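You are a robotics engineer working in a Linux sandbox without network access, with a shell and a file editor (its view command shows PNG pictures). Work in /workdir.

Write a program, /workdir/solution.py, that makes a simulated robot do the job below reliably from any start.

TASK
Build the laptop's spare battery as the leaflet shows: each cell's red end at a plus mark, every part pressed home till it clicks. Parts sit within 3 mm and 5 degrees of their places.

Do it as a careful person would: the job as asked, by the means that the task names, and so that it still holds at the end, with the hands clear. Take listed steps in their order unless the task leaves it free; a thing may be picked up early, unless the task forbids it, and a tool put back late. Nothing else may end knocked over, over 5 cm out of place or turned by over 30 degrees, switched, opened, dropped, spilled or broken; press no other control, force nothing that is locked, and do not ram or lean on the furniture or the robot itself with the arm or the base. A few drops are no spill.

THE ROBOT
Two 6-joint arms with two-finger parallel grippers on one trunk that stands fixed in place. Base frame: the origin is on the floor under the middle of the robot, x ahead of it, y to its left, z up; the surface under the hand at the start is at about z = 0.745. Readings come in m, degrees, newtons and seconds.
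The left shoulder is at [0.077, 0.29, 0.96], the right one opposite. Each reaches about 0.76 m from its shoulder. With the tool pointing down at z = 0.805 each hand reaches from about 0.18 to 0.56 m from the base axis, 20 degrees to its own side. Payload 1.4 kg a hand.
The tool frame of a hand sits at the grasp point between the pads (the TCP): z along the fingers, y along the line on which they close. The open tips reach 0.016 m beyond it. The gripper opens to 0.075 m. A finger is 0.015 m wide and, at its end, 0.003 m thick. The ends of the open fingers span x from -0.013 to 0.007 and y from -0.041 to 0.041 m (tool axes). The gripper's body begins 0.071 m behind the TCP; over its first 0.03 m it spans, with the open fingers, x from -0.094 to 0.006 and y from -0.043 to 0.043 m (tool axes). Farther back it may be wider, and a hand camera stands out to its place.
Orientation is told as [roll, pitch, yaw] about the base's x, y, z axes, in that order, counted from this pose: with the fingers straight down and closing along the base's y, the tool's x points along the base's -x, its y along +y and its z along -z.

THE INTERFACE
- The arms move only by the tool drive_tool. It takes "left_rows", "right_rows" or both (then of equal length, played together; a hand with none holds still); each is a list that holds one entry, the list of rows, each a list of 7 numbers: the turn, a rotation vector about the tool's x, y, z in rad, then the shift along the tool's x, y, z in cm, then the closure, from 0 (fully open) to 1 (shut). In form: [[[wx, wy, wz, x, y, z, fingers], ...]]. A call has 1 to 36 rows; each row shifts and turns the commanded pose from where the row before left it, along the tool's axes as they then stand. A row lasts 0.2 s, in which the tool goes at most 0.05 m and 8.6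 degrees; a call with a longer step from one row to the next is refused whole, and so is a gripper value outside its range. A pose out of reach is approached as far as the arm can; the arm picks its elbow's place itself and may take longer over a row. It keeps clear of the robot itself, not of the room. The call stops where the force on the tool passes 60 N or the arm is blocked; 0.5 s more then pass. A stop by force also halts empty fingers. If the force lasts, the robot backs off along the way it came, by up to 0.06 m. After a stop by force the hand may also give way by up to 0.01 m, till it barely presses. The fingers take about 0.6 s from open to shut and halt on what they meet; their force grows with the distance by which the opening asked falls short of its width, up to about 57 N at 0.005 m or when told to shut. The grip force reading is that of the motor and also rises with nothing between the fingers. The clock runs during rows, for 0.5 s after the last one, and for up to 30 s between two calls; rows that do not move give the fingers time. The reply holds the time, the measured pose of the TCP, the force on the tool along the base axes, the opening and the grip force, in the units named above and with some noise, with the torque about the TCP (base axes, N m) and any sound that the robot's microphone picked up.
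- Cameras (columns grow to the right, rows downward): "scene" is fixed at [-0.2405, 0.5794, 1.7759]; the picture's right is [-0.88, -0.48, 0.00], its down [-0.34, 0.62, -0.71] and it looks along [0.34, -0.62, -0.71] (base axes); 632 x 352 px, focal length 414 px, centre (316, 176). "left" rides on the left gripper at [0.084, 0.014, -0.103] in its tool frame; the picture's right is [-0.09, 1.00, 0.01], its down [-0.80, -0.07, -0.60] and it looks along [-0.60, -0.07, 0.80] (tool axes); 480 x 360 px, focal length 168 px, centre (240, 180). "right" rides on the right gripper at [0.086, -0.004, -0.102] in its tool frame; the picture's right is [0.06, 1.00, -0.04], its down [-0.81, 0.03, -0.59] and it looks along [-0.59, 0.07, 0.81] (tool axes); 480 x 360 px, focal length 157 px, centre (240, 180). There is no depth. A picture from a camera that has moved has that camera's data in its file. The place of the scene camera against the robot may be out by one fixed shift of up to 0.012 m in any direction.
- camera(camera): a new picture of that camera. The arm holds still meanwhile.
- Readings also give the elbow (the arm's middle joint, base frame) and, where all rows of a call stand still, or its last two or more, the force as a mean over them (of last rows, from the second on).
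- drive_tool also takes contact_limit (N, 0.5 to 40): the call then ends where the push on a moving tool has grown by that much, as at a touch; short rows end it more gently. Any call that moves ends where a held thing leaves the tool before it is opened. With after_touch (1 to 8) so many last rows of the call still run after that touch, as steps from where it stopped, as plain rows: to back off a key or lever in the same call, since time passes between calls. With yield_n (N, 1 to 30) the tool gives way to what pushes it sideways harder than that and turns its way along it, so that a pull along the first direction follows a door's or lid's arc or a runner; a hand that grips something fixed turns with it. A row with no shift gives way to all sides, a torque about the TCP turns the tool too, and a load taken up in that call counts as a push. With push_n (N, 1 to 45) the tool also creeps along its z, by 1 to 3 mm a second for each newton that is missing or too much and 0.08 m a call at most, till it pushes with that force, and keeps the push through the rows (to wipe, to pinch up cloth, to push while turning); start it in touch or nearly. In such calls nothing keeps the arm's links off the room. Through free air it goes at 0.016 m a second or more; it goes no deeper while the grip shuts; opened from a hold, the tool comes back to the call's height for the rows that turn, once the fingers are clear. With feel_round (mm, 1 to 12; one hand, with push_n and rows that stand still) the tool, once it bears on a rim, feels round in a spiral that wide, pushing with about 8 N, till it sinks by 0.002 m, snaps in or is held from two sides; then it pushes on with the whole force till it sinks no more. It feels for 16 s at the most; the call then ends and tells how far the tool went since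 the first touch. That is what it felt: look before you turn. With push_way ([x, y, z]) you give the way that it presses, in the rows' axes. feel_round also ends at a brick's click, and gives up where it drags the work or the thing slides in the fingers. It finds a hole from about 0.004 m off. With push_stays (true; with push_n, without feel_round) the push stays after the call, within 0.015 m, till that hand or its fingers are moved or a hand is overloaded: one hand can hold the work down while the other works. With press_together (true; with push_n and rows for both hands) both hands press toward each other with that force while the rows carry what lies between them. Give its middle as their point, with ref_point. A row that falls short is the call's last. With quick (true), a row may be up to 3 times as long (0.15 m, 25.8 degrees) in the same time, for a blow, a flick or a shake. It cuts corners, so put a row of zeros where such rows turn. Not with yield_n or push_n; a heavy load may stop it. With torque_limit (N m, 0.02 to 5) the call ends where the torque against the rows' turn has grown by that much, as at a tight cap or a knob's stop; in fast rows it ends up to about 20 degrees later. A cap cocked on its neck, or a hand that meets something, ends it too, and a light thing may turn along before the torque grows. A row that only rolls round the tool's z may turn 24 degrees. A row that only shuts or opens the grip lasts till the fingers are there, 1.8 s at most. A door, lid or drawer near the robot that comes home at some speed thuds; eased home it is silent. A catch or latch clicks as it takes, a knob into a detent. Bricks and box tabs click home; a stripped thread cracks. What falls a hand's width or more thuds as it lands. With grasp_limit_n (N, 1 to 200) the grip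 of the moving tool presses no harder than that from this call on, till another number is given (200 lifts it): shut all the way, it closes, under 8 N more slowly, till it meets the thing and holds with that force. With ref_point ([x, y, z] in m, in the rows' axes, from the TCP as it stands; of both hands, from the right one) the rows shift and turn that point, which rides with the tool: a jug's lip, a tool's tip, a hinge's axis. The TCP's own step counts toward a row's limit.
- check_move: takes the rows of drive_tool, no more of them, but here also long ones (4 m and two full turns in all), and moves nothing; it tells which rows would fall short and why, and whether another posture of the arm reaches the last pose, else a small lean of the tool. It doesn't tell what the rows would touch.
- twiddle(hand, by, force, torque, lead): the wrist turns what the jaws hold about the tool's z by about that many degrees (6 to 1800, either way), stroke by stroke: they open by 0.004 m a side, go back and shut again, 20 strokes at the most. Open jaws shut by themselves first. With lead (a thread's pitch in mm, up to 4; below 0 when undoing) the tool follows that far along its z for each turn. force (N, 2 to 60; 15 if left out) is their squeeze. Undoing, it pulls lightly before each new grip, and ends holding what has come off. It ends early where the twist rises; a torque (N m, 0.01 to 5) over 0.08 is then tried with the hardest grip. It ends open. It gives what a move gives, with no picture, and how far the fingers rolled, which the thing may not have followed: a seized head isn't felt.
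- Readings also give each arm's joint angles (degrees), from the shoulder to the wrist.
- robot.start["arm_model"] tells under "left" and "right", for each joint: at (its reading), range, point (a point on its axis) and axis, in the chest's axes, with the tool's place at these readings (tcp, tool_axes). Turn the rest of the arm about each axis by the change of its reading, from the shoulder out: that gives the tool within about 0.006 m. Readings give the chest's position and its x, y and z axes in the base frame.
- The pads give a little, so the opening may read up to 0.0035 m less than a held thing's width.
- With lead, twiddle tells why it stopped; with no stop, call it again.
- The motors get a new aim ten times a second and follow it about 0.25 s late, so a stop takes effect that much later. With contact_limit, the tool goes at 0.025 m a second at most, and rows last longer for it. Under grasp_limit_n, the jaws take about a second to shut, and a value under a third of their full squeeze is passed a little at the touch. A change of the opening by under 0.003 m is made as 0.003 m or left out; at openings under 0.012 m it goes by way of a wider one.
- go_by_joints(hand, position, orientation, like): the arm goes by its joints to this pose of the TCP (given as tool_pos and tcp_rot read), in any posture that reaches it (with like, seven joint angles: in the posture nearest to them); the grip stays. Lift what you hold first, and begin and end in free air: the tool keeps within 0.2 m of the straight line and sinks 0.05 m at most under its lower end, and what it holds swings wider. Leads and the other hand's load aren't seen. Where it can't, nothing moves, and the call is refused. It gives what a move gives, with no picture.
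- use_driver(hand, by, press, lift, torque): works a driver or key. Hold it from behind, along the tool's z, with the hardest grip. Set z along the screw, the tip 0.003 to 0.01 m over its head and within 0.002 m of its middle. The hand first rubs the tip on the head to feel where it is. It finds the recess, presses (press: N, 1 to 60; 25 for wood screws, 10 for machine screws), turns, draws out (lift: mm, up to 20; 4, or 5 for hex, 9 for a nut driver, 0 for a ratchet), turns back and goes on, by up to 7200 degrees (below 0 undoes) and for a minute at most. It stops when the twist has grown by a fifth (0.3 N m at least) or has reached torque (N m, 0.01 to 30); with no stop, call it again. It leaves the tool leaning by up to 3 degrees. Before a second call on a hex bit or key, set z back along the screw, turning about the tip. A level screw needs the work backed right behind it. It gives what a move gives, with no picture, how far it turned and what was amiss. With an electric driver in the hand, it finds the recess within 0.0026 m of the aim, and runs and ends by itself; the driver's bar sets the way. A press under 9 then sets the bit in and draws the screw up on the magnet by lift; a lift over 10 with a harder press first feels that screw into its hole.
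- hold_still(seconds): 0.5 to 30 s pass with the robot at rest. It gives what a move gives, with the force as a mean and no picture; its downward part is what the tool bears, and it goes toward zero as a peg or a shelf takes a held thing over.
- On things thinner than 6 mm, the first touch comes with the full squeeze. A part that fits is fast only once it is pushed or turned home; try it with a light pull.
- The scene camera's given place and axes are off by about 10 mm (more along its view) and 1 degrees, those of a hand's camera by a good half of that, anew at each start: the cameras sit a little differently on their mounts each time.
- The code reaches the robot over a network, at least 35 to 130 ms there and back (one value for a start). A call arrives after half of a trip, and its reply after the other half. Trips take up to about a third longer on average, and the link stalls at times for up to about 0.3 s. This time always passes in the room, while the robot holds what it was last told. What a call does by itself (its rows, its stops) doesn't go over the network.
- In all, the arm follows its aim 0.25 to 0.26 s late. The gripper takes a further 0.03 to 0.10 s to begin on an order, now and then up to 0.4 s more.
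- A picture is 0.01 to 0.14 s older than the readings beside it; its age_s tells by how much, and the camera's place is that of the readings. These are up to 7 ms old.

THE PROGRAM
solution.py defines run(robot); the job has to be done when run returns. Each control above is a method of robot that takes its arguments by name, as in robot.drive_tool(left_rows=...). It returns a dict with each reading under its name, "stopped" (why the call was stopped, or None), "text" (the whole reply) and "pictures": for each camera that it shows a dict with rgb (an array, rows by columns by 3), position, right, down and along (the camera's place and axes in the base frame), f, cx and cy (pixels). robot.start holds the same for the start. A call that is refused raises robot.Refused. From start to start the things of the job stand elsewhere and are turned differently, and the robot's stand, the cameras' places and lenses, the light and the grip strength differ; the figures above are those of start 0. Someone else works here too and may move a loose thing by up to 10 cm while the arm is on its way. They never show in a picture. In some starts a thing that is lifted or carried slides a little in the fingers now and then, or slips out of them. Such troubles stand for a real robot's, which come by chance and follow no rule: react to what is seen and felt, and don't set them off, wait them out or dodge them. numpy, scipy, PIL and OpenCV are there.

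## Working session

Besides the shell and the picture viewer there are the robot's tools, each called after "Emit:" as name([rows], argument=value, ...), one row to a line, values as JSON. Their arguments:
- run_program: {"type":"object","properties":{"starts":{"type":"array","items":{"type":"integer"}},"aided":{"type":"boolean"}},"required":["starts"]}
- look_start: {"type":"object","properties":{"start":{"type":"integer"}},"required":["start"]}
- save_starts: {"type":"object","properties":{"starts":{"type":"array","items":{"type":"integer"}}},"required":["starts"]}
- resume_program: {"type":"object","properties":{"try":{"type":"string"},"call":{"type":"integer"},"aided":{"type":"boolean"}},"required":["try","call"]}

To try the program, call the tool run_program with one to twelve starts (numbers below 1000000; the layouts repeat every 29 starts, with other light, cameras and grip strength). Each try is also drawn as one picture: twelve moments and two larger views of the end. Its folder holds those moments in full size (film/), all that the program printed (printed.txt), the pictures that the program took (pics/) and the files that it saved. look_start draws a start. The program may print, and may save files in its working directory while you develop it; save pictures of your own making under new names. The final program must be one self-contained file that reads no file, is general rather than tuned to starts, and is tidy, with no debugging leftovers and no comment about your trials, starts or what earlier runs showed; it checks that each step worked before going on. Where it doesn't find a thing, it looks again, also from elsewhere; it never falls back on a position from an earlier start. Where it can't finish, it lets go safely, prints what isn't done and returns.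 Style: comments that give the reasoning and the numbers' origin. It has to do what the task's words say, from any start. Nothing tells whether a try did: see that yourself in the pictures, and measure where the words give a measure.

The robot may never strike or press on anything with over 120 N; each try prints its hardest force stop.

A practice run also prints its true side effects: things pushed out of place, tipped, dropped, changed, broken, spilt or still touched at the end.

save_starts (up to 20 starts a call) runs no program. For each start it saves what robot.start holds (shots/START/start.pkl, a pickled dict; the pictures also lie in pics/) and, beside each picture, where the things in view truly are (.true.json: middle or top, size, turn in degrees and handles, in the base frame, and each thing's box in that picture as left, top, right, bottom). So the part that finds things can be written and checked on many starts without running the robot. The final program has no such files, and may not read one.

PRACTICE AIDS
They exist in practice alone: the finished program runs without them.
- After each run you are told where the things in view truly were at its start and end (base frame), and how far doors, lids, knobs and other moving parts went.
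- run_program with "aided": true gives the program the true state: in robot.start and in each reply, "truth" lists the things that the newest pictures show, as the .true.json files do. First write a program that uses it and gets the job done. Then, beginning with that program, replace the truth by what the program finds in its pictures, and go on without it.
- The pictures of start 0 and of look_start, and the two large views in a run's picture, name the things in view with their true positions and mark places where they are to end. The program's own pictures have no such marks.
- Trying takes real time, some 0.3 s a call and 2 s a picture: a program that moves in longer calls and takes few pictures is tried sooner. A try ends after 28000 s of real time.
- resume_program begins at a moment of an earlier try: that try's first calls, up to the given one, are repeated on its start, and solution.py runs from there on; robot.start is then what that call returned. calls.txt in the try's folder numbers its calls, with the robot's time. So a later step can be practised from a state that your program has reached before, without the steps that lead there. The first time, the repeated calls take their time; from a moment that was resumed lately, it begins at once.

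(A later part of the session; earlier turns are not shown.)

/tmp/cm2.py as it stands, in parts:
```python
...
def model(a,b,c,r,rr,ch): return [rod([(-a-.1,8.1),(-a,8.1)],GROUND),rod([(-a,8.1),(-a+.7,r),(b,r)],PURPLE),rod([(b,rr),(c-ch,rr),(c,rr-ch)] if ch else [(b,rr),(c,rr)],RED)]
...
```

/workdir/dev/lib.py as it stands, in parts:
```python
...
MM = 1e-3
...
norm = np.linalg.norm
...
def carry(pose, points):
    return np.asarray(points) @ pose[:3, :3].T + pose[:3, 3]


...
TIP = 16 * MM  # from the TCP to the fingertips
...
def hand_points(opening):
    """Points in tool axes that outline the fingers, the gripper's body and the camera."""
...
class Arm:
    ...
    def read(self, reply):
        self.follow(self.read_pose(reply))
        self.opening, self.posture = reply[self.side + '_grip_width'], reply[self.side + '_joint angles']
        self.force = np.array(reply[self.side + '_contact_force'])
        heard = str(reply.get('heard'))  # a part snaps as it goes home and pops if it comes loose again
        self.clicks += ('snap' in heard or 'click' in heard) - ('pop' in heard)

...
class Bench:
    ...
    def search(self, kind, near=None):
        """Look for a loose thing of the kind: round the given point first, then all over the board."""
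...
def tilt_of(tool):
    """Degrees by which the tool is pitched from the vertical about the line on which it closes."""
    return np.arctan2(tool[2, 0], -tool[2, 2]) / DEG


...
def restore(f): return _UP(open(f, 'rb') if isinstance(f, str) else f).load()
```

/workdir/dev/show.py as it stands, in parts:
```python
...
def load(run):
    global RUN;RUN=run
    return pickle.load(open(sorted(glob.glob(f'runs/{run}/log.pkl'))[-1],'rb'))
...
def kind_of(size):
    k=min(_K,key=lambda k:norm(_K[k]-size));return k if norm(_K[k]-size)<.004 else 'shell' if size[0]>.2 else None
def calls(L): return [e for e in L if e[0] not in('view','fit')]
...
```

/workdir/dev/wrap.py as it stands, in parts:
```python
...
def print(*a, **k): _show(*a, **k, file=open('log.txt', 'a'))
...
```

```bash
cd /workdir && cat dev/show.py dev/aid.py dev/wrap.py; RAW=1 python3 -m dev.show 042_start32 76 4 140,100,340,260
```

```text
"""python3 -m dev.show RUN  n1,n2..|all [zoom] [crop]  -> v/a.png overlays of the last fits on each picture"""
import os;os.environ['OPENBLAS_NUM_THREADS']='1'
import sys,pickle,glob,types
from dev.lib import *
from dev.mont import mont
np.set_printoptions(suppress=True,linewidth=200,precision=2)
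def load(run):
    global RUN;RUN=run
    return pickle.load(open(sorted(glob.glob(f'runs/{run}/log.pkl'))[-1],'rb'))
_K={k:(lambda s:s.high-s.low)(Shape(f())) for k,f in SOLIDS.items()}
def kind_of(size):
    k=min(_K,key=lambda k:norm(_K[k]-size));return k if norm(_K[k]-size)<.004 else 'shell' if size[0]>.2 else None
def calls(L): return [e for e in L if e[0] not in('view','fit')]
class Fake:
    def __init__(s,start): s.start=start
def views(L,job=None):
    job=job or (Job(Fake(L[0][2])) if len(L[0][2].get('pictures',()))==3 else restore(glob.glob(f'runs/{RUN}/state*.pkl')[0]));C=calls(L);out={}
    for e in L:
        if e[0]=='view':
            d=e[1];arm=job.arms[d['side']=='right'];arm.joints,arm.play,arm.opening=d['joints'],d['play'],d['opening'];arm.model.errors=d['errors'].copy()
            v=View(arm,C[d['n']][2]['pictures'][d['side']]);v.n=d['n'];v.truth=C[d['n']][2].get('truth');out[v.n]=v
    return job,out
def shape_at(kd,n,scale):
    S=[k for k in sorted(int(f.split('state')[1][:-4]) for f in glob.glob(f'runs/{RUN}/state*.pkl')) if k<=n]
    return restore(f'runs/{RUN}/state{S[-1]}.pkl').shape_of(kd) if S and kd=='shell' else Shape(SOLIDS[kd](),scale)
def overlay(v,items,k=2,box=None):
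    x0,y0,x1,y1=box or (0,0,480,270)
    im=cv2.resize(np.clip(v.rgb,0,255).astype('u1')[y0:y1,x0:x1],None,fx=k,fy=k,interpolation=cv2.INTER_CUBIC)
    for j,(sh,pose) in enumerate(items):
        o=Outline(v,sh,pose,items[:j]+items[j+1:])
        for x,y in (o.pixels-(x0,y0)+.5)*k-.5: cv2.circle(im,(int(round(x)),int(round(y))),0 if k<5 else 1,[(0,255,255),(255,255,0),(0,255,0)][j%3],-1)
    cv2.putText(im,str(getattr(v,'n','')),(3,16),0,.6,(255,255,255),2)
    return im
if __name__=='__main__':
    os.system('rm -f v/a.png');L=load(sys.argv[1]);job,V=views(L);k=float(sys.argv[3]) if len(sys.argv)>3 else 1
    ns=list(V) if sys.argv[2]=='all' else [n for n in V if any(int(a.split('-')[0])<=n<=int(a.split('-')[-1]) for a in sys.argv[2].split(','))]
    ims=[]
    for n in ns:
        v=V[n];it={}
        for e in L:
            if e[0]=='fit' and e[1]['n']==n and kind_of(e[1]['size']) and not os.environ.get('RAW'):
                d=e[1];kd=kind_of(d['size']);p=v.camera@inverse(d['camera'])@d['pose']
                if kd not in it or d['share']>=it[kd][2]-.03: it[kd]=(shape_at(kd,n,d['scale']),p,d['share'])
        box=tuple(map(int,sys.argv[4].split(','))) if len(sys.argv)>4 else None
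        ims.append(overlay(v,[a[:2] for a in it.values()],k,box))
    mont(ims,'v/a.png',max(1,min(len(ims),1950//ims[0].shape[1])),1,rot=False)


# ======== aided helpers
import pickle
NAMES = {'battery cell': 'cell', 'guard board': 'guard board', 'battery connector': 'connector', 'battery lid': 'lid', 'battery shell': 'shell'}
U = np.repeat([DEG, MM], 3)
ROBOT = None
def note(*a):
    print(*[np.array2string(x.round(1) + 0., separator=' ') if isinstance(x, np.ndarray) else round(float(x), 2) if isinstance(x, (float, np.floating)) else x for x in a])
def true_of(kind, near):
    T = [t for t in ROBOT.last.get('truth', []) if NAMES.get(t['name']) == kind]
    return min(T, key=lambda t: norm(np.array(t['centre']) - near[:3, 3])) if T else None
def tell(job, thing, local):
    sh = ROBOT and true_of('shell', job.shell.pose)
    if not sh: return ''
    W = shift(np.array(sh['centre']) - Z * 8.75 * job.unit) @ turn(sh['yaw'] * DEG * Z) @ local
    t = true_of(thing.kind, W)
    if not t: return ''
    return 'TRUE %s yaw %d tilt %d sh %d %d' % ((carry(inverse(W), t['centre']) / MM).round(1), t['yaw'] - sh['yaw'], t['tilt'], sh['centre'][2] * 1000, sh['tilt'])
class _P(pickle.Pickler):
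    def persistent_id(s, o):
        if o is ROBOT and o is not None: return 'ROBOT'
        return o.__name__ if isinstance(o, type) and globals().get(o.__name__) is o else None
class _UP(pickle.Unpickler):
    def persistent_load(s, n): return globals()[n]
JOB = None
def checkpoint(job):
    global JOB; JOB = job
    s = job.calibration.sightings
    if job.seated: job.calibration.sightings = []
    _P(open('state%d.pkl' % ROBOT.n, 'wb')).dump(job)
    job.calibration.sightings = s
    return 'call %d t %d' % (ROBOT.n, ROBOT.last.get('time', 0))
def restore(f): return _UP(open(f, 'rb') if isinstance(f, str) else f).load()


# ======== development wrapper
import pickle, time, traceback, builtins
np.set_printoptions(suppress=True, linewidth=200)
_LOG = []
_show = builtins.print
def print(*a, **k): _show(*a, **k, file=open('log.txt', 'a'))
class _Proxy:
    def __init__(s, r): s.r = r; s.start = r.start; s.Refused = r.Refused; s.n = 0; s.last = r.start; _LOG.append(('start', {}, r.start))
    def __getattr__(s, name):
        def call(**k):
            r = getattr(s.r, name)(**k); s.n += 1; _LOG.append((name, k, r)); s.last = r
            ex = [l for l in r['text'].split('\n') if l and not l.startswith(('left_', 'right_', 'time', 'chest', 'stops so far')) and 'allow a turn' not in l]
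            if ex and name != 'camera': print('   [%d]' % s.n, ex)
            return r
        return call
_look = Arm.look
def _look2(s):
    v = _look(s); v.n = s.robot.n; _LOG.append(('view', dict(n=v.n, side=s.side, joints=v.joints, play=v.play, opening=s.opening, errors=s.model.errors.copy()), None)); return v
Arm.look = _look2
_fit = Fit.__init__
def _fit2(s, view, shape, guess, cov, others=(), *a, **k):
    _fit(s, view, shape, guess, cov, others, *a, **k)
    _LOG.append(('fit', dict(n=getattr(view, 'n', -1), size=(shape.high - shape.low) / shape.scale, scale=shape.scale, guess=guess, cov=cov, pose=s.pose, share=s.share, camera=view.camera, tool=view.tool, others=[((o.high - o.low) / o.scale, p) for o, p in others]), None))
Fit.__init__ = _fit2
_run = globals().get('experiment', run)
def run(robot):
    global ROBOT
    t = time.process_time(); ROBOT = _Proxy(robot)
    try: _run(ROBOT)
    except Exception: print('\n'.join(l for l in traceback.format_exc().split('\n') if '^^' not in l)[-600:]); _show(traceback.format_exc()[-120:])
    finally: pickle.dump(_LOG, open('log.pkl', 'wb')); print('cpu', round(time.process_time() - t), JOB and checkpoint(JOB))
```

```bash
cd /workdir && RAW=1 python3 -m dev.show 042_start32 76,304 5 160,120,320,250; python3 -m dev.t 042_start32 304 345 shell,connector | cut -c1-200
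```

```text
304 None  ('conn', [511, -66, 777], -93, 1) ('shel', [516, 46, 766], -93, 1)
305 ('r', [509, -64, 789], 20.6, 11.0)  ('conn', [510, -66, 776], -93, 1) ('shel', [516, 46, 765], -93, 1)
306 ('r', [508, -65, 784], 20.6, 20.8)  ('conn', [510, -66, 775], -93, 0) ('shel', [516, 46, 765], -93, 1)
307 ('r', [502, -67, 775], 20.6, 29.0)  ('conn', [510, -66, 774], -93, 1) ('shel', [516, 46, 765], -93, 1)
308 ('r', [502, -68, 772], 20.6, 41.4)  ('conn', [510, -66, 774], -93, 1) ('shel', [516, 46, 765], -93, 1)
309 ('r', [510, -64, 787], 20.6, 8.3)  ('conn', [510, -66, 774], -93, 0) ('shel', [516, 46, 765], -93, 1)
310 ('r', [510, -65, 787], 20.6, 9.4)  ('conn', [510, -66, 774], -93, 0) ('shel', [516, 46, 765], -93, 1)
311 ('r', [510, -65, 788], 20.6, 8.5)  ('conn', [510, -66, 775], -93, 1) ('shel', [516, 46, 765], -93, 1)
312 ('r', [509, -64, 787], 20.6, 13.2)  ('conn', [510, -66, 774], -93, 1) ('shel', [516, 46, 765], -93, 1)
313 ('r', [508, -65, 784], 20.6, 22.8)  ('conn', [510, -66, 774], -93, 1) ('shel', [516, 46, 765], -93, 1)
314 ('r', [503, -67, 775], 20.6, 28.9)  ('conn', [510, -66, 774], -93, 1) ('shel', [516, 46, 765], -93, 1)
315 ('r', [502, -68, 772], 20.6, 41.6)  ('conn', [510, -66, 774], -93, 0) ('shel', [516, 46, 765], -93, 1)
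316 ('r', [510, -65, 788], 20.6, 1.9)  ('conn', [510, -66, 775], -93, 1) ('shel', [516, 46, 766], -93, 1)
317 None  ('conn', [510, -66, 776], -93, 1) ('shel', [516, 46, 766], -93, 1)
318 ('r', [511, -66, 790], 20.6, 0.7)  ('conn', [510, -66, 776], -93, 1) ('shel', [516, 46, 766], -93, 1)
319 ('r', [510, -68, 789], 26.5, 0.5)  ('conn', [510, -66, 776], -93, 1) ('shel', [516, 46, 766], -93, 1)
320 ('r', [507, -68, 799], 26.7, -1.3)  ('conn', [510, -66, 776], -93, 2) ('shel', [516, 46, 766], -93, 1)
321 ('r', [504, -70, 810], 26.5, -0.9)  ('conn', [510, -66, 776], -93, 3) ('shel', [516, 46, 766], -93, 1)
322 ('r', [503, -70, 823], 26.5, 0.0)  ('conn', [510, -66, 776], -93, 3) ('shel', [516, 46, 766], -93, 1)
323 ('r', [504, -61, 825], 26.5, -0.1)  ('conn', [510, -66, 776], -93, 3) ('shel', [516, 46, 766], -93, 1)
324 None  ('conn', [510, -66, 776], -93, 3) ('shel', [516, 46, 766], -93, 1)
325 ('r', [504, -60, 821], 8.2, -0.5)  ('conn', [510, -66, 776], -93, 3) ('shel', [516, 46, 766], -93, 1)
326 ('r', [504, -61, 814], 8.2, -0.1)  ('conn', [510, -66, 776], -93, 3) ('shel', [516, 46, 766], -93, 1)
327 ('r', [505, -61, 809], 8.2, 0.5)  ('conn', [510, -66, 776], -93, 3) ('shel', [516, 46, 766], -93, 1)
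328 ('r', [504, -63, 803], 8.2, 0.1)  ('conn', [510, -66, 776], -93, 3) ('shel', [516, 46, 766], -93, 1)
329 ('r', [504, -64, 802], 8.2, -0.1)  ('conn', [510, -66, 776], -93, 3) ('shel', [516, 46, 766], -93, 1)
330 ('r', [505, -64, 803], 8.2, -0.1)  ('conn', [510, -66, 776], -93, 3) ('shel', [516, 46, 766], -93, 1)
331 ('r', [505, -64, 802], 8.0, 1.3)  ('conn', [510, -66, 776], -93, 2) ('shel', [516, 46, 766], -93, 1)
332 ('r', [505, -64, 802], 8.2, 1.7)  ('conn', [510, -66, 776], -93, 2) ('shel', [516, 46, 766], -93, 1)
333 ('r', [505, -64, 801], 8.2, 2.9)  ('conn', [510, -66, 776], -93, 2) ('shel', [516, 46, 766], -93, 1)
334 ('r', [505, -63, 801], 8.2, 4.8)  ('conn', [510, -66, 776], -93, 2) ('shel', [516, 46, 766], -93, 1)
335 ('r', [503, -63, 798], 7.8, 10.0)  ('conn', [510, -66, 775], -93, 6) ('shel', [516, 46, 765], -93, 1)
336 ('r', [501, -62, 794], 7.8, 20.1)  ('conn', [509, -66, 775], -93, 8) ('shel', [516, 46, 765], -93, 1)
337 ('r', [497, -63, 785], 7.7, 28.1)  ('conn', [509, -66, 774], -93, 9) ('shel', [516, 46, 765], -93, 1)
338 ('r', [496, -63, 782], 7.7, 39.3)  ('conn', [509, -66, 774], -93, 9) ('shel', [516, 46, 765], -93, 1)
339 ('r', [496, -62, 780], 7.7, 50.2)  ('conn', [510, -66, 774], -93, 10) ('shel', [516, 46, 765], -93, 1)
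340 ('r', [502, -62, 797], 7.8, 6.4)  ('conn', [510, -66, 774], -93, 10) ('shel', [516, 46, 766], -93, 1)
341 ('r', [502, -62, 799], 8.0, 2.6)  ('conn', [510, -66, 774], -93, 9) ('shel', [516, 46, 766], -93, 1)
342 ('r', [497, -65, 815], 8.2, -1.5)  ('conn', [509, -66, 776], -93, 11) ('shel', [516, 46, 766], -93, 1)
343 ('r', [497, -65, 829], 8.2, -0.8)  ('conn', [509, -66, 776], -93, 11) ('shel', [516, 46, 766], -93, 1)
344 ('r', [497, -64, 829], 35.0, -0.4)  ('conn', [509, -66, 776], -93, 11) ('shel', [516, 46, 766], -93, 1)
345 None  ('conn', [509, -66, 776], -93, 11) ('shel', [516, 46, 766], -93, 1)
```

View /workdir/v/a.png

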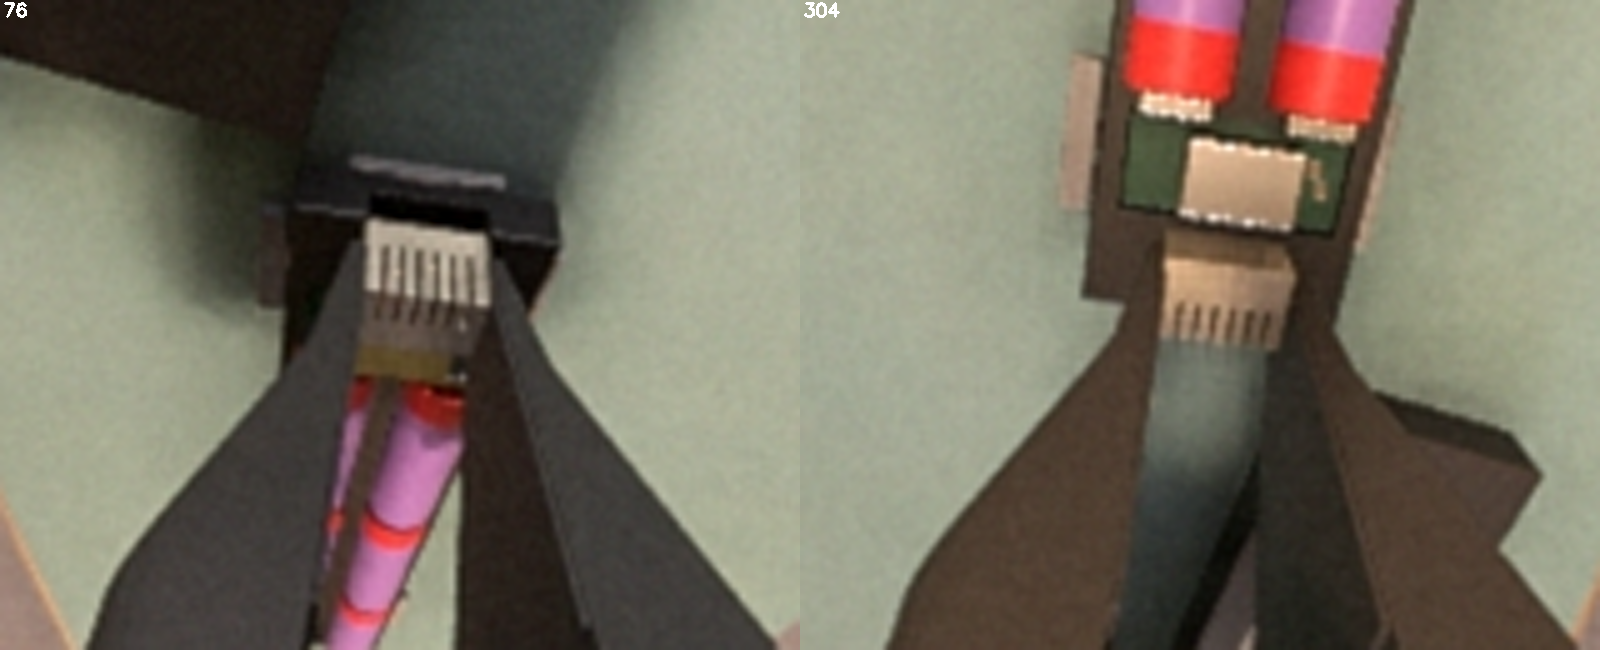

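```bash
cd /workdir && python3 -m dev.t 041_start32 0 0 shell | cut -c1-200; for n in 76 80 88 304 308 324 339; do python3 -m dev.t 042_start32 $n $n shell,connector,cell,guard | cut -c1-420; done;  sed -n '/===== conn/,$p' runs/041_start32/log.txt | grep "PLAN\|over\|dip\|drawn\|low\|level\|seen\|push\|touch\|lies\|PRESS\|TROUBLE" | cut -c1-150
```

```text
0 None  ('shel', [515, 46, 766], -93, 1)
76 None  ('cell', [508, 133, 767], -93, 9) ('cell', [532, 131, 767], -93, 9) ('cell', [504, 65, 768], -93, 47) ('cell', [529, 64, 768], -93, 25) ('cell', [525, -4, 769], -94, 45) ('cell', [501, -2, 769], -93, 63) ('boar', [510, -47, 772], -94, 1) ('conn', [509, -66, 777], -93, 2) ('shel', [515, 46, 766], -93, 1)
80 ('r', [500, -65, 773], 20.7, 39.3)  ('cell', [508, 133, 767], -93, 9) ('cell', [532, 131, 767], -93, 9) ('cell', [504, 65, 768], -93, 47) ('cell', [529, 64, 768], -93, 25) ('cell', [525, -4, 769], -94, 45) ('cell', [501, -2, 769], -93, 63) ('boar', [510, -47, 771], -94, 1) ('conn', [509, -66, 774], -93, 2) ('shel', [515, 46, 765], -93, 1)
88 ('r', [499, -65, 770], 20.7, 50.7)  ('cell', [508, 133, 767], -93, 10) ('cell', [532, 131, 767], -93, 10) ('cell', [504, 65, 768], -93, 47) ('cell', [528, 64, 768], -93, 25) ('cell', [525, -4, 769], -94, 45) ('cell', [500, -2, 769], -93, 63) ('boar', [510, -47, 771], -94, 1) ('conn', [509, -66, 774], -93, 3) ('shel', [515, 46, 765], -93, 1)
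304 None  ('cell', [508, 133, 767], -93, 9) ('cell', [532, 132, 767], -93, 9) ('cell', [505, 65, 768], -92, 46) ('cell', [529, 64, 768], -93, 26) ('cell', [526, -3, 769], -94, 45) ('cell', [501, -2, 769], -93, 63) ('boar', [512, -47, 772], -93, 1) ('conn', [511, -66, 777], -93, 1) ('shel', [516, 46, 766], -93, 1)
308 ('r', [502, -68, 772], 20.6, 41.4)  ('cell', [508, 133, 767], -93, 9) ('cell', [532, 132, 767], -93, 9) ('cell', [505, 65, 768], -92, 46) ('cell', [529, 64, 768], -93, 26) ('cell', [526, -3, 769], -94, 45) ('cell', [501, -2, 769], -93, 63) ('boar', [512, -47, 771], -93, 1) ('conn', [510, -66, 774], -93, 1) ('shel', [516, 46, 765], -93, 1)
324 None  ('cell', [508, 133, 767], -93, 9) ('cell', [532, 132, 767], -93, 9) ('cell', [505, 65, 769], -92, 45) ('cell', [529, 64, 769], -93, 26) ('cell', [526, -3, 770], -94, 45) ('cell', [501, -2, 770], -93, 63) ('boar', [511, -47, 772], -93, 1) ('conn', [510, -66, 776], -93, 3) ('shel', [516, 46, 766], -93, 1)
339 ('r', [496, -62, 780], 7.7, 50.2)  ('cell', [508, 133, 767], -93, 9) ('cell', [532, 132, 767], -93, 9) ('cell', [505, 65, 768], -92, 45) ('cell', [529, 64, 768], -93, 26) ('cell', [526, -3, 769], -94, 45) ('cell', [501, -2, 769], -93, 63) ('boar', [512, -47, 771], -93, 1) ('conn', [510, -66, 774], -93, 10) ('shel', [516, 46, 765], -93, 1)
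PLAN connector 5.68 21.63 right [ 0. -1.  0.] 33.72 0 True
PLAN connector 1.1 5.38 right [ 0. -1.  0.] -10.7 0 False
  over [-1. -1.  0.] [10.   2.2  0.2  3.2  1.  14.3] TRUE [ 5.6  1.2 17.6] yaw 0 tilt 10 sh 766 1
  dip 6.63 [2.6 3.1 6.3] [-0.9 -1.4  0.9] TRUE [5.5 3.2 9.6] yaw 0 tilt 10 sh 766 1
  drawn [-1.4 -0.4  6.7] [ 1.6 -0.4  0.6] TRUE [2.6 1.  9.6] yaw 0 tilt 11 sh 766 1
  low [-2.2 -1.1  5.9] [ 1.3 -3.   1. ] TRUE [2.6 1.  9.6] yaw 0 tilt 11 sh 766 1
  level [-0.4  3.1  0.1 -7.3 -3.1  6.3] [-1.6 -2.   4.2] TRUE [-2.3 -0.2 10.6] yaw 0 tilt 3 sh 766 1
  push 12 [ 0.6 -5.2 12.2] TRUE [-2.3 -0.2 11.6] yaw -1 tilt 3 sh 765 1
  push 22 [-0.9 -5.9 21. ] TRUE [-2.3 -0.2 10.6] yaw -1 tilt 3 sh 765 1
  push 32 [ 0.6 -5.6 30.4] TRUE [-2.3 -0.2 10.6] yaw 0 tilt 3 sh 765 1
  push 42 [ 0.8 -5.9 42.2] TRUE [-2.3 -0.2 10.6] yaw 0 tilt 3 sh 765 1
  push 12 [-1.4 -5.6 12.2] TRUE [-5.3 -0.4 11.6] yaw 0 tilt 3 sh 765 1
  push 22 [-1.4 -6.8 22.1] TRUE [-5.3 -0.4 11.6] yaw 0 tilt 3 sh 765 1
  push 32 [-1.  -4.5 29.7] TRUE [-5.3 -0.4 10.6] yaw 0 tilt 2 sh 765 1
  push 42 [-1.9 -5.7 41.2] TRUE [-5.3 -0.4 10.6] yaw 0 tilt 2 sh 765 1
  push 52 [-2.4 -6.  50.3] TRUE [-5.3 -0.4 10.6] yaw 0 tilt 2 sh 765 1
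PRESS 3.32 right 0.81 10
  lies connector [ 0.2  3.9  0.2 -1.7  1.6  8.7] TRUE [26.7  0.3 -4.4] yaw 180 tilt 180 sh 766 1
  touch -0.0 [ 0.1  0.1 -0.1 -0.6  0.6  1. ] TRUE [26.7  0.3 -4.4] yaw 180 tilt 180 sh 766 1
  push 12 [ 0.6 -0.3 10.2] TRUE [26.7  0.3 -3.4] yaw 180 tilt 180 sh 765 1
  push 22 [ 0.   0.6 21.8] TRUE [26.7  0.3 -3.4] yaw 180 tilt 180 sh 765 1
  push 32 [ 1.6  1.  30.1] TRUE [26.7  0.3 -3.4] yaw 180 tilt 180 sh 765 1
  push 42 [ 1.5  1.4 42.5] TRUE [26.7  0.3 -3.4] yaw 180 tilt 180 sh 765 1
  push 52 [-0.9 -0.3 51.1] TRUE [26.7  0.3 -3.4] yaw 180 tilt 180 sh 765 1
  lies connector [ 0.1  4.2  0.3  0.2  1.5 11. ] TRUE [26.7  0.3 -4.4] yaw 180 tilt 180 sh 766 1
TROUBLE 748 the connector lies askew
PLAN connector 4.57 5.12 right [ 0. -1.  0.] -14.79 0 False
TROUBLE 751 the connector is not where it was
PRESS 4.68 right 0.76 10
  lies connector [  0.8 179.8   0.4  26.7  -0.1  -6.1] TRUE [26.7  0.3 -4.4] yaw 180 tilt 180 sh 766 1
TROUBLE 761 the connector lies askew
PLAN connector 8.67 42.71 left [0. 1. 0.] -32.8 -10 True
PLAN connector 5.31 21.75 right [0. 1. 0.] -31.97 0 True
PLAN connector 1.53 7.95 right [0. 1. 0.] 12.94 0 False
  over [-1.  1.  0.] [-9.9  2.7 -0.4  2.8 -1.1 10.2] TRUE [ 1.8 -2.  12.6] yaw 0 tilt 10 sh 766 1
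  dip 6.63 [2.7 0.6 7.1] [ 0.4 -0.5 -0.6] TRUE [ 1.7 -0.  10.6] yaw 0 tilt 10 sh 766 1
  drawn [-0.6  2.2  7.2] [-3.5 -2.3  3.1] TRUE [-0.5  2.9  9.6] yaw 0 tilt 11 sh 766 1
  low [-1.1  2.4  6.1] [-3.2 -4.3  4.6] TRUE [-0.4  1.9  9.6] yaw 0 tilt 11 sh 766 1
  level [-0.3  2.5  0.2 -0.6  0.7  4.6] [-0.5 -2.7  4.4] TRUE [-0.4  0.9  8.6] yaw 0 tilt 1 sh 766 1
  push 12 [-1.3 -5.6 13.5] TRUE [-0.4  0.9  9.6] yaw 0 tilt 1 sh 765 1
  push 22 [ 0.2 -5.2 21. ] TRUE [-0.4  0.9  7.6] yaw 0 tilt 1 sh 765 1
  push 32 [ 0.8 -4.9 29.8] TRUE [-0.4  0.9  6.6] yaw 0 tilt 1 sh 765 1
  push 42 [-1.5 -5.5 41.3] TRUE [-0.4  0.9  4.6] yaw 0 tilt 1 sh 765 1
  push 12 [ 0.2 -5.7 12.7] TRUE [-0.4  0.9  4.6] yaw 0 tilt 1 sh 765 1
  push 22 [-1.  -5.2 21.8] TRUE [-0.4  0.9  4.6] yaw 0 tilt 1 sh 765 1
  push 32 [-0.8 -3.7 30. ] TRUE [-0.4  0.9  4.6] yaw 1 tilt 1 sh 765 1
  push 42 [-1.6 -4.2 39.6] TRUE [-0.4  0.9  4.6] yaw 1 tilt 1 sh 765 1
TROUBLE 903 stopped in row 8 (right hand): the arm was blocked (hand on something outside); the commanded pose is now the measured one
```

```bash
cd /workdir && cat > dev/cp2.py <<'E'
import re,glob,sys
for f in sorted(sum([glob.glob(f'runs/{a}*/log.txt') for a in sys.argv[1:]],[])):
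    s=open(f).read();k='===== conn'
    if k not in s: continue
    s=s[s.index(k)+8:].split('=====')[0];o=[];n=0
    for l in s.split('\n'):
        m=re.search(r'TRUE \[(.*?)\] yaw (-?\d+) tilt (\d+) sh (\d+) (\d+)',l)
        if not m and 'snap' not in l: continue
        if l.startswith('  level'): e=re.search(r'\[(.*?)\]',l)[1].split();o.append('| L%s r%s p%s y%s'%(m[1].split()[2],e[0],e[1],m[2]));n=0
        elif l.startswith('  touch'): o.append('| T'+m[1].split()[2]+'/'+m[3]);n=0
        elif l.startswith('  push'):
            n+=1
            if n<5: o.append('%d:%s/%s'%(float(re.search(r'\[(.*?)\]',l)[1].split()[2]),m[1].split()[2],m[3]))
        elif 'snap' in l: o.append('*')
    print(f[5:-8].replace('start',''),*o)
E
python3 dev/cp2.py 02 03 04 | cut -c1-200
```

```text
028_1
029_1
030_1 | L8.7 r0.3 p-0.1 y-1 | L8.7 r-0.5 p-0.2 y0 | L8.7 r-0.3 p-0.3 y-1 | L8.7 r-0.2 p0.2 y-1 | L8.7 r-0.3 p0. y-1 *
031_1 | L8.7 r0.1 p0.3 y0 * | L7.7 r-2.6 p0.4 y0
032_0 | L4.5 r-0.1 p-0.5 y1 11:3.5/3 21:1.5/3 28:0.5/3 39:0.5/3 | T1.5/4 11:1.5/4 20:0.5/3 * 28:-1.5/3
032_4 * | L1.7 r0.5 p4.2 y-2
033_11 * | L1.7 r-0.7 p-0.4 y0
033_3 | L11.6 r-0.2 p-0.2 y-1 11:10.6/0 20:7.6/1 30:6.6/1 39:4.6/2 | T4.6/3 9:4.6/9 * 18:2.6/9
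033_5
033_8 | L6.7 r-0.7 p0.1 y1 9:5.7/2 18:2.7/3 26:2.7/3 36:1.7/2 | T2.7/2 11:2.7/2 22:1.7/2 30:1.7/2 39:1.7/2 | T2.7/2 12:1.7/2 20:1.7/2 29:1.7/2 40:-0.3/1 | T2.7/1 9:2.7/1 17:1.7/0 26:1.7/0 36:0.7/0 | T
033_9
036_2 | L3.6 r-0.6 p2.3 y0 10:3.6/6 * 19:1.6/6
036_5 | L6.7 r0.2 p2.5 y0 10:6.7/3 18:4.7/3 * 27:-0.3/0
036_6 | L4.7 r0.1 p2.6 y0 12:3.7/5 23:3.7/5 31:3.7/5 39:3.7/5 | T3.7/1 * 11:0.7/0
036_7 | L6.7 r0.3 p2.6 y0 9:6.7/26 19:6.7/26 27:6.7/26 35:5.7/34 | L0.7 r0.6 p1.9 y2 8:0.7/81 18:0.7/81 28:-0.3/81 40:-0.3/81 | T0.7/81 10:0.7/84 19:0.7/89 28:0.7/89 39:0.7/89 | T-0.3/81 9:0.7/88 21:0
036_8 | L3.7 r2.4 p3.9 y-1 22:2.7/6 30:2.7/7 40:2.7/8 51:2.7/9 *
036_9 | L3.6 r-0.1 p2.9 y0 8:0.6/4 * 20:-0.4/4
039_10 | L5.7 r0.3 p2.7 y0 10:3.7/3 18:3.7/1 29:2.7/1 37:2.7/1 | T2.7/1 10:1.7/1 * 19:0.7/1
039_12 | L6.7 r0.3 p2.4 y0 11:5.7/2 21:4.7/2 29:4.7/1 41:4.7/1 | T5.7/9 11:4.7/10 * 21:1.7/9
039_13
039_14 | L4.7 r0.4 p2.4 y-1 9:5.7/4 * 16:1.7/4
039_17 | L5.5 r0.1 p2.9 y0 10:4.5/3 * 20:0.5/4
039_7 | L5.7 r1.4 p1.8 y1 * 10:1.7/2
040_0 | L4.5 r-0.1 p2.8 y0 8:4.5/3 21:1.5/4 31:1.5/4 41:0.5/4 *
040_1 | L6.7 r-0.2 p1.9 y0 11:6.7/3 19:4.7/4 28:4.7/4 38:2.7/4 | T1.7/0 11:1.7/1 * 19:-0.3/1
040_13 | L5.6 r-0.3 p2.4 y0 11:5.6/5 * 18:1.6/5
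040_16 | L7.7 r-0.2 p2.8 y0 11:7.7/4 16:2.7/4 28:1.7/4 35:2.7/4 | T2.7/1 11:1.7/1 * 20:-0.3/0
040_18 | L5.7 r-0.2 p2.1 y0 10:4.7/5 20:2.7/5 29:2.7/5 39:2.7/5 | T2.7/1 10:2.7/0 * 20:0.7/0
040_19 | L5.6 r0. p2.3 y0 10:4.6/3 21:3.6/3 30:3.6/3 40:2.6/2 | T3.6/1 12:3.6/1 * 21:0.6/0
040_4 | L2.7 r0.1 p2.6 y1 * 11:1.7/3
041_0 | L4.5 r0.3 p2.3 y1 10:3.5/4 * 23:-0.5/4
041_15 | L0.5 r-0.1 p2.5 y167 11:-0.5/86 21:0.5/86 29:0.5/86 40:0.5/86
041_30 | L4.7 r0.4 p2.8 y-1 10:4.7/4 19:3.7/4 28:3.7/4 35:3.7/5 | T3.7/3 10:2.7/1 * 20:-0.3/1
041_31 | L5.6 r0.3 p2.7 y0 9:4.6/4 * 19:0.6/4
041_32 | L10.6 r-0.4 p3.1 y0 12:11.6/3 21:10.6/3 30:10.6/3 42:10.6/3 | T-4.4/180 10:-3.4/180 21:-3.4/180 30:-3.4/180 42:-3.4/180 | L8.6 r-0.3 p2.5 y0 13:9.6/1 21:7.6/1 29:6.6/1 41:4.6/1
041_33 * | L1.7 r-0.3 p2.6 y0
041_34 | L5.7 r-0.2 p2.7 y0 10:4.7/3 23:2.7/4 31:2.7/4 41:2.7/4 | T2.7/1 * 10:0.7/1
041_35 | L7.7 r0.2 p2.7 y0 9:6.7/5 19:5.7/5 27:3.7/1 36:2.7/1 | T3.7/0 11:2.7/0 * 19:0.7/0
041_36 | L5.7 r0.1 p2.3 y1 12:4.7/2 19:2.7/2 30:2.7/2 41:2.7/2 | T2.7/1 10:2.7/1 * 21:0.7/0
041_37 | L5.7 r0.1 p2.5 y-1 10:5.7/4 * 18:0.7/2
041_38 | L5.6 r-0.1 p2.3 y0 11:5.6/3 * 18:1.6/3
041_44 | L4.5 r-0.2 p2.8 y0 10:2.5/2 21:1.5/2 30:2.5/1 40:2.5/1 *
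042_32 | L8.6 r0. p2.1 y0 12:9.6/2 19:7.6/2 28:6.6/2 39:6.6/2 | T-4.4/180 11:-3.4/180 19:-3.4/180 28:-3.4/180 41:-3.4/180 | T-4.4/180 11:-3.4/180 21:-3.4/180 29:-3.4/180 41:-3.4/180 | L8.6 r0. p2. y0 
```

```bash
cd /workdir && cat src/40_model.py | sed -n 1,110p
```

```text
# ---------------------------------------------------------------- arm model and calibration

class ArmModel:
    """Kinematics of one arm (lengths and ranges from its arm_model), with the errors of its readings."""

    LIMITS = np.array([(-148, 173), (-88, 118), (35, 175), (-88, 88), (2, 178), (-118, 118)]) * DEG
    UPPER_ARM, FOREARM, ELBOW_KINK = .264, np.hypot(.06, .245), np.arctan2(.06, .245)
    STIFFNESS = np.array([80, 80, 80, 10, 10, 10])  # N m per radian, from forces read against deflections
    MOST_LEAD = 28 * DEG  # with a joint about 30 degrees behind its aim, the arm counts as blocked
    # The unknown errors: the camera's mount (turn, shift), the joints' zeros, the sag of joints 2
    # to 6 per metre of the hand's overhang, and the play in joint 1.  Their usual values and spreads:
    USUAL = np.r_[np.zeros(12), 1.3, 0, 7, 9, 4, -.1] * DEG
    SPREAD = np.r_[[.4 * DEG] * 3, 3 * MM, 3 * MM, 6 * MM,
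                   np.array([1, .5, .5, 2.5, 2.5, 2.5, .8, .7, 2.5, 2.5, 3, .07]) * DEG]

    def __init__(self, sign, told_mount):
        self.sign, self.told_mount, self.errors = sign, told_mount, self.USUAL.copy()
        self.base = np.array([.06, .3 * sign, .96])
        self.pivots = self.base + [(0, 0, 0), (.02, 0, 0), (.02, 0, .264),
                                   (-.04, 0, .509), (-.04, 0, .583), (-.04, 0, .583)]
        self.axes = np.array([-sign * Z, Y, Y, Y, -sign * X, Y])
        self.tool = frame(np.c_[X, sign * Z, -sign * Y], self.base + (.004, -.1664 * sign, .583))

    @property
    def mount(self):
        return stepped(self.told_mount, self.errors[:6])

    def forward(self, joints):
        """The tool's pose, and each joint's screw axis in the base frame."""
        pose, screws = np.eye(4), []
        for pivot, axis, angle in zip(self.pivots, self.axes, joints):
            way = pose[:3, :3] @ axis
            screws.append([*way, *skew(carry(pose, pivot)) @ way])
            link = turn(axis * angle)
            link[:3, 3] = pivot - link[:3, :3] @ pivot
            pose = pose @ link
        return pose @ self.tool, np.array(screws).T

    def backward(self, pose):
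        """The joint angles for a tool pose, elbow up; out of reach they lie beyond the limits."""
        wrist = carry(pose, (-.044, 0, -.1664)) - self.base
        swing = heading(wrist)
        x, y, z = (turn(-swing * Z) @ pose)[:3, :3].T
        pitch = np.arctan2(z[0], z[2]) % (2 * np.pi)
        fifth = np.array([np.cos(pitch), 0, -np.sin(pitch)])  # the axis of joint 5
        out, up = norm(wrist[:2]) - .02 - .074 * np.sin(pitch), wrist[2] - .074 * np.cos(pitch)
        a, b = self.UPPER_ARM, self.FOREARM
        bend = np.arccos(np.clip((out**2 + up**2 - a**2 - b**2) / (2 * a * b), -1, 1))
        shoulder = np.arctan2(out, up) - np.arctan2(b * np.sin(bend), a + b * np.cos(bend))
        elbow = bend + self.ELBOW_KINK
        return np.array([-self.sign * swing, shoulder, elbow, pitch - shoulder - elbow,
                         np.arccos(np.clip(-self.sign * z[1], -1, 1)), np.arctan2(self.sign * y @ fifth, x @ fifth)])

    def within_limits(self, pose):
        """The pose, drawn in level if it is out of reach, and with all joints in their ranges."""
        inward = (self.base - pose[:3, 3]) * (1, 1, 0)
        for _ in range(60):
            if self.backward(pose)[2] >= self.LIMITS[2, 0]:
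                break
            pose = shift(inward / norm(inward) * MM) @ pose
        return self.forward(np.clip(self.backward(pose), *self.LIMITS.T))[0]

    def torques(self, joints, point, force):
        """The torque that a force at a point of the tool has on each joint."""
        pose, screws = self.forward(joints)
        return (np.cross(screws[:3].T, carry(pose, point)) + screws[3:].T) @ force

    def lead(self, joints, force):
        """How far ahead each soft joint has to be aimed for the fingertips to press with that force."""
        return self.torques(joints, TIP * Z, force) / self.STIFFNESS

    def hardest_push(self, pose):
        return self.MOST_LEAD / abs(self.lead(self.backward(pose), -Z)).max()

    def error_terms(self, joints, play):
        """How each joint's true angle depends on the errors other than the mount's."""
        overhang = self.torques(joints, (-.034, 0, -.123), -Z)  # about the middle of the hand's mass
        return np.c_[np.eye(6), np.diag(overhang)[:, 1:], np.eye(6)[0] * play]

    def true_pose(self, joints, play):
        return self.forward(joints + self.error_terms(joints, play) @ self.errors[6:])[0]

    def reading_for(self, pose):
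        """Where the tool has to be read to be truly at the pose."""
        joints = self.backward(pose)
        return self.forward(joints - self.error_terms(joints - self.errors[6:12], 0) @ self.errors[6:])[0]

    def margin(self, pose):
        """Degrees left to the nearest joint limit."""
        joints = self.backward(pose) - self.errors[6:12]
        return np.minimum(joints - self.LIMITS[:, 0], self.LIMITS[:, 1] - joints).min() / DEG

    def camera_slopes(self, view):
        """The motion of the view's camera, in the base frame, for a unit of each error."""
        terms = self.error_terms(view.joints, view.play)
        return np.c_[adjoint(view.camera), self.forward(view.joints + terms @ self.errors[6:])[1] @ terms]


class Calibration:
    """Least squares over both arms' errors, the kit's scale, the board's height and the things seen.

    A thing at rest has to come out at the same place from whichever side and posture it is seen.
    """

    def __init__(self, models):
        self.models, self.scale, self.board = models, 1., .757  # the board is 12 mm thick, the table at 0.745
        self.sightings, self.finger_fits = [], {}

    def add(self, view, thing, fit):
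        local = view.inward @ fit.pose
```

```bash
cd /workdir && cat > dev/tp.py <<'E'
"""tool height (model) over the true connector during the last carry, per call"""
from dev.show import *
import re
for run in sys.argv[1:]:
    L=load(run);C=calls(L);job=restore(sorted(glob.glob(f'runs/{run}/state*.pkl'))[-1])
    s=open(f'runs/{run}/log.txt').read();a=int(re.search(r'===== connector call (\d+)',s)[1]);m=re.search(r'===== lid call (\d+)',s);b=int(m[1]) if m else len(C)-1
    o=[]
    for n in range(a+1,b):
        e=C[n]
        if e[0]!='drive_tool': continue
        arm=job.arms[list(e[1])[0][0]=='r'];arm.read(e[2]);T={t['name'].split()[-1]:t for t in e[2]['truth']}
        if 'connector' not in T or 'shell' not in T: continue
        c=np.array(T['connector']['centre']);sh=np.array(T['shell']['centre'])
        if abs(norm((c-sh)[:2])-.1152*job.calibration.scale)>.004 or c[2]-sh[2]>.016: continue
        low=carry(arm.pose,hand_points(round(arm.opening,3)))[:,2].min()
        if low>c[2]+.012: continue
        o.append('%s%d:%.1f/%.1f'%('' if arm.opening>.015 else 'P',arm.force[2],(low-c[2])/MM,(c[2]-sh[2])/MM-2.4))
    print(run,*o[-24:])
E
python3 -m dev.tp 041_start34 041_start35 041_start36 040_start16 039_start12 041_start31 041_start38 2>&1 | cut -c1-420; sed -i 's/o\[-24:\]/o[-int(os.environ.get("N",24)):]/' dev/tp.py; N=90 python3 -m dev.tp 042_start32
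```

```text
041_start34 23:-6.4/2.6 31:-8.9/2.6 41:-11.4/2.6 7:-5.6/2.6 6:-5.6/2.6 7:-5.9/2.6 11:-6.1/2.6 23:-6.7/2.6 32:-9.5/2.6 42:-11.6/2.6 53:-12.0/2.6 7:-5.4/2.6 3:-5.4/2.6 3:-5.0/2.6 3:-5.1/2.6 -1:8.7/3.6 P0:10.8/3.6 P0:8.6/3.6 P0:5.6/3.6 P1:5.5/2.6 P3:5.4/2.6 P7:5.0/2.6 P10:4.7/0.6 P3:5.3/0.6
041_start35 27:-8.8/3.6 36:-13.5/2.6 5:-6.6/3.6 7:-6.7/3.6 6:-6.3/3.6 9:-6.8/3.6 19:-7.8/3.6 27:-8.1/2.6 34:-13.4/2.6 48:-14.7/2.6 4:-6.5/3.6 3:-6.3/3.6 0:-5.3/3.6 P1:11.6/3.6 P1:10.2/3.6 P0:10.1/3.6 P-1:6.5/3.6 P1:5.4/3.6 P3:4.8/3.6 P2:4.7/3.6 P5:4.2/3.6 P11:4.3/2.6 P19:2.9/0.6 P1:5.1/0.6
041_start36 30:-8.9/2.6 41:-11.4/2.6 12:-4.2/2.6 11:-4.0/2.6 10:-3.6/2.6 12:-4.5/2.6 21:-5.1/2.6 30:-9.4/2.6 40:-10.2/1.6 50:-11.3/1.6 11:-4.2/2.6 5:-3.4/2.6 3:-3.3/2.6 5:-3.2/2.6 4:-3.2/2.6 0:9.5/2.6 P0:9.9/2.6 P0:7.6/2.6 P1:7.3/2.6 P3:7.1/2.6 P5:7.0/2.6 P10:6.0/2.6 P21:5.1/0.6 P4:6.9/0.6
040_start16 5:-5.3/7.6 11:-6.4/7.6 16:-7.4/2.6 28:-8.5/1.6 35:-14.2/2.6 11:-6.1/2.6 8:-6.0/2.6 7:-5.7/2.6 12:-6.4/2.6 21:-6.9/1.6 28:-8.7/1.6 36:-14.1/2.6 47:-15.9/2.6 9:-6.1/2.6 2:-5.0/2.6 1:-4.8/2.6 0:10.5/2.6 P0:10.4/2.6 P1:5.8/2.6 P3:5.4/2.6 P4:5.1/2.6 P11:4.5/1.6 P20:3.3/-0.4 P3:5.0/0.6
039_start12 11:-8.2/5.6 21:-9.5/4.6 29:-17.8/4.6 41:-19.9/4.6 9:-7.9/5.6 10:-8.0/5.6 9:-8.1/5.6 12:-8.8/5.6 21:-9.7/4.6 30:-17.8/4.6 41:-20.1/4.6 50:-22.1/4.6 8:-8.0/5.6 4:-7.3/5.6 1:-6.8/5.6 0:-2.2/5.6 P0:7.8/5.6 P1:5.7/5.6 P0:5.3/5.6 P2:5.5/5.6 P4:4.4/5.6 P11:2.4/4.6 P21:0.5/1.6 P3:4.1/1.6
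041_start31 0:-6.3/10.6 0:-6.5/9.6 2:-6.4/8.6 1:-6.3/8.6 1:-6.5/8.6 1:-6.5/8.6 1:-6.8/8.6 1:-6.8/8.6 3:-7.0/8.6 3:-6.4/7.6 6:-7.0/7.6 2:-5.6/6.6 1:-5.4/6.6 5:-4.7/5.6 9:-5.9/4.6 19:-7.0/0.6 3:-5.3/1.6 1:-5.9/1.6 -1:3.2/1.6
041_start38 0:-3.5/11.6 0:-3.6/11.6 1:-3.6/8.6 1:-4.0/8.6 0:-4.3/8.6 0:-3.2/7.6 1:-3.4/7.6 0:-4.4/8.6 1:-4.6/8.6 1:-3.8/7.6 2:-3.9/7.6 3:-4.0/7.6 3:-2.8/6.6 2:-3.0/6.6 4:-2.4/5.6 11:-3.4/5.6 18:-5.5/1.6 2:-3.7/1.6 2:-3.6/1.6 0:8.2/1.6
042_start32 1:-8.4/8.6 1:-8.1/8.6 1:-8.2/9.6 2:-8.6/9.6 1:-8.3/9.6 3:-9.2/9.6 3:-8.8/9.6 5:-9.4/9.6 3:-6.9/8.6 4:-6.8/8.6 5:-6.7/8.6 12:-8.5/9.6 19:-10.7/7.6 28:-17.7/6.6 39:-21.7/6.6 8:-7.6/6.6 9:-7.5/6.6 9:-7.7/6.6 11:-8.4/6.6 22:-10.6/6.6 29:-18.9/6.6 37:-21.5/6.6 50:-23.8/6.6 7:-8.1/6.6 2:-7.2/6.6 0:-7.7/11.6 0:-8.7/11.6 2:-8.2/9.6 1:-8.5/10.6 1:-8.8/10.6 0:-8.5/10.6 2:-7.5/9.6 2:-7.4/9.6 2:-8.3/9.6 4:-8.0/9.6 6:-8.6/9.6 9:-7.0/9.6 6:-7.0/9.6 6:-7.4/8.6 11:-8.2/8.6 20:-11.9/7.6 29:-20.3/6.6 41:-23.2/6.6 8:-7.7/6.6 9:-7.8/6.6 8:-8.3/7.6 13:-8.2/6.6 22:-11.5/6.6 28:-20.5/6.6 41:-23.4/6.6 1:-7.6/6.6 0:-7.3/7.6 0:-7.8/7.6 -1:2.0/7.6 P0:6.7/7.6 P0:6.1/7.6 P0:6.8/7.6 P1:5.4/7.6 P1:5.7/7.6 P2:4.8/7.6 P4:4.6/7.6 P10:2.4/7.6 P20:-0.8/7.6 P28:-8.4/6.6 P39:-11.4/6.6 P50:-13.7/6.6 P6:3.2/5.6 P2:4.6/5.6 P0:11.8/7.6 P0:7.5/7.6 P1:4.8/7.6 P0:4.3/7.6 P2:4.3/7.6 P3:4.1/7.6 P3:3.8/7.6 P5:3.5/7.6 P10:1.8/8.6 P19:-0.8/8.6 P28:-8.1/7.6 P40:-10.6/6.6 P48:-14.0/6.6 P7:3.8/6.6 P1:4.7/6.6
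```

```bash
cd /workdir && cat > dev/tp2.py <<'E'
"""the last pick of the connector: estimated - true heights"""
from dev.show import *
import re
for run in sys.argv[1:]:
    L=load(run);C=calls(L);job=restore(sorted(glob.glob(f'runs/{run}/state*.pkl'))[-1])
    s=open(f'runs/{run}/log.txt').read();a=int(re.search(r'===== connector call (\d+)',s)[1]);m=re.search(r'===== lid call (\d+)',s);b=int(m[1]) if m else len(C)-1
    F={}
    for e in L:
        if e[0]=='fit' and kind_of(e[1]['size']) in('connector','shell'):
            k=e[1]['n'],kind_of(e[1]['size'])
            if k not in F or e[1]['share']>F[k]['share']+.1: F[k]=e[1]
    o=[];held=False
    for n in range(a+1,b):
        e=C[n];T={t['name'].split()[-1]:t for t in e[2].get('truth',[])}
        if 'connector' not in T: continue
        c=np.array(T['connector']['centre'])
        if e[0]=='camera':
            if (n,'connector') in F: o.append('%s%.1f'%('H' if held else 'E',(F[n,'connector']['pose'][2,3]-c[2])/MM))
            if (n,'shell') in F and 'shell' in T: o.append('S%.1f'%((F[n,'shell']['pose'][2,3]+8.75*job.unit-T['shell']['centre'][2])/MM))
            if 'shell' in T and abs(norm((c-T['shell']['centre'])[:2])-.1152*job.calibration.scale)<.004 and c[2]-T['shell']['centre'][2]<.012: break
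        if e[0]!='drive_tool': continue
        arm=job.arms[list(e[1])[0][0]=='r'];arm.read(e[2])
        tip=(carry(arm.pose,TIP*Z)[2]-c[2])/MM
        if 'grasp_limit_n' in e[1]: o=o[-2:]+['before %.1f G%.1f t%d r%.2f'%(last,tip,tilt_of(arm.pose),norm(c[:2]-arm.model.base[:2]))];held=True
        elif e[1][list(e[1])[0]][0][0][6]<1: held=False
        last=tip
    print(run,'board-shell %.1f'%((job.board-job.jig[2,3])/MM),*o)
E
python3 -m dev.tp2 041_start34 041_start35 041_start36 041_start30 040_start16 040_start18 040_start19 040_start1 039_start12 039_start10 041_start31 041_start38 041_start37 041_start33 040_start13 042_start32 2>&1 | cut -c1-220
```

```text
041_start34 board-shell 0.3 E0.4 E0.0 before -1.4 G-1.9 t0 r0.36 H0.3 H-3.8 S-1.6 H-3.7 S-1.8 E-0.4 S-1.4
041_start35 board-shell -1.0 E0.0 E-0.1 before 1.5 G-0.4 t0 r0.40 H0.2 H-3.2 S-1.9 H-3.4 S-2.1 E0.2 S-2.3
041_start36 board-shell -2.4 E-0.6 E-0.5 before -0.7 G-1.3 t0 r0.33 H-0.2 H-2.4 S-0.7 H-1.8 S-0.8 E1.0 S-0.6
041_start30 board-shell -1.5 E-1.5 E-1.5 before -2.6 G-2.6 t0 r0.34 H-0.2 H-2.6 S-0.7 H-2.6 S-0.8 E0.9 S-0.9
040_start16 board-shell -1.5 E-1.7 E-2.2 before -2.0 G-1.8 t1 r0.37 H-2.0 H-4.2 S-1.0 H-4.9 S-0.8 E1.5 S-0.8
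040_start18 board-shell -0.4 E0.5 E0.5 before -0.5 G-0.5 t2 r0.44 H1.9 H-1.7 S-1.4 H-1.8 S-1.6 E2.7 S-0.5
040_start19 board-shell -2.0 E-1.8 E-1.7 before -1.5 G-3.1 t0 r0.42 H-0.5 H-3.8 S-1.6 H-4.3 S-1.7 E0.0 S-1.6
040_start1 board-shell -1.3 E-1.3 E-1.6 before -0.7 G-2.4 t1 r0.34 H-0.7 H-3.2 S-2.5 H-2.7 S-2.1 E1.1 S-2.3
039_start12 board-shell -2.2 E-1.5 E-2.4 before -1.8 G-4.8 t-12 r0.38 H-2.1 H-4.6 S-2.6 H-4.4 S-2.3 E-1.6 S-2.3
039_start10 board-shell -1.5 E-0.3 E-0.7 before -0.2 G-0.7 t0 r0.39 H0.2 H-3.0 S-0.9 H-3.6 S-1.2 E0.7 S-0.9
041_start31 board-shell -5.3 E-2.4 E-2.7 before -1.1 G-1.8 t0 r0.33 H-3.2 H-4.2 S-2.9 H-5.2 S-3.4
041_start38 board-shell -3.5 E-2.3 E-2.9 before -0.9 G-1.0 t-1 r0.24 H-2.8 H-3.6 S-1.9 H-4.3 S-2.0
041_start37 board-shell -2.4 E5.4 E5.0 before 6.5 G6.5 t1 r0.30 H6.7 H3.6 S2.4 H3.1 S2.1
041_start33 board-shell -0.6 E2.5 E2.3 before 4.2 G3.1 t0 r0.34 H3.2 H1.1 S1.6 H1.5 S1.4
040_start13 board-shell -0.3 E0.2 E0.3 before 0.7 G-1.3 t1 r0.38 H-0.8 H-3.9 S-2.9 H-4.1 S-3.3
042_start32 board-shell -3.0 E-4.0 E-4.8 before -3.1 G-4.3 t-10 r0.39 H-3.9 H-6.2 S-4.4 H-6.5 S-4.5 H-6.2 S-4.4
```

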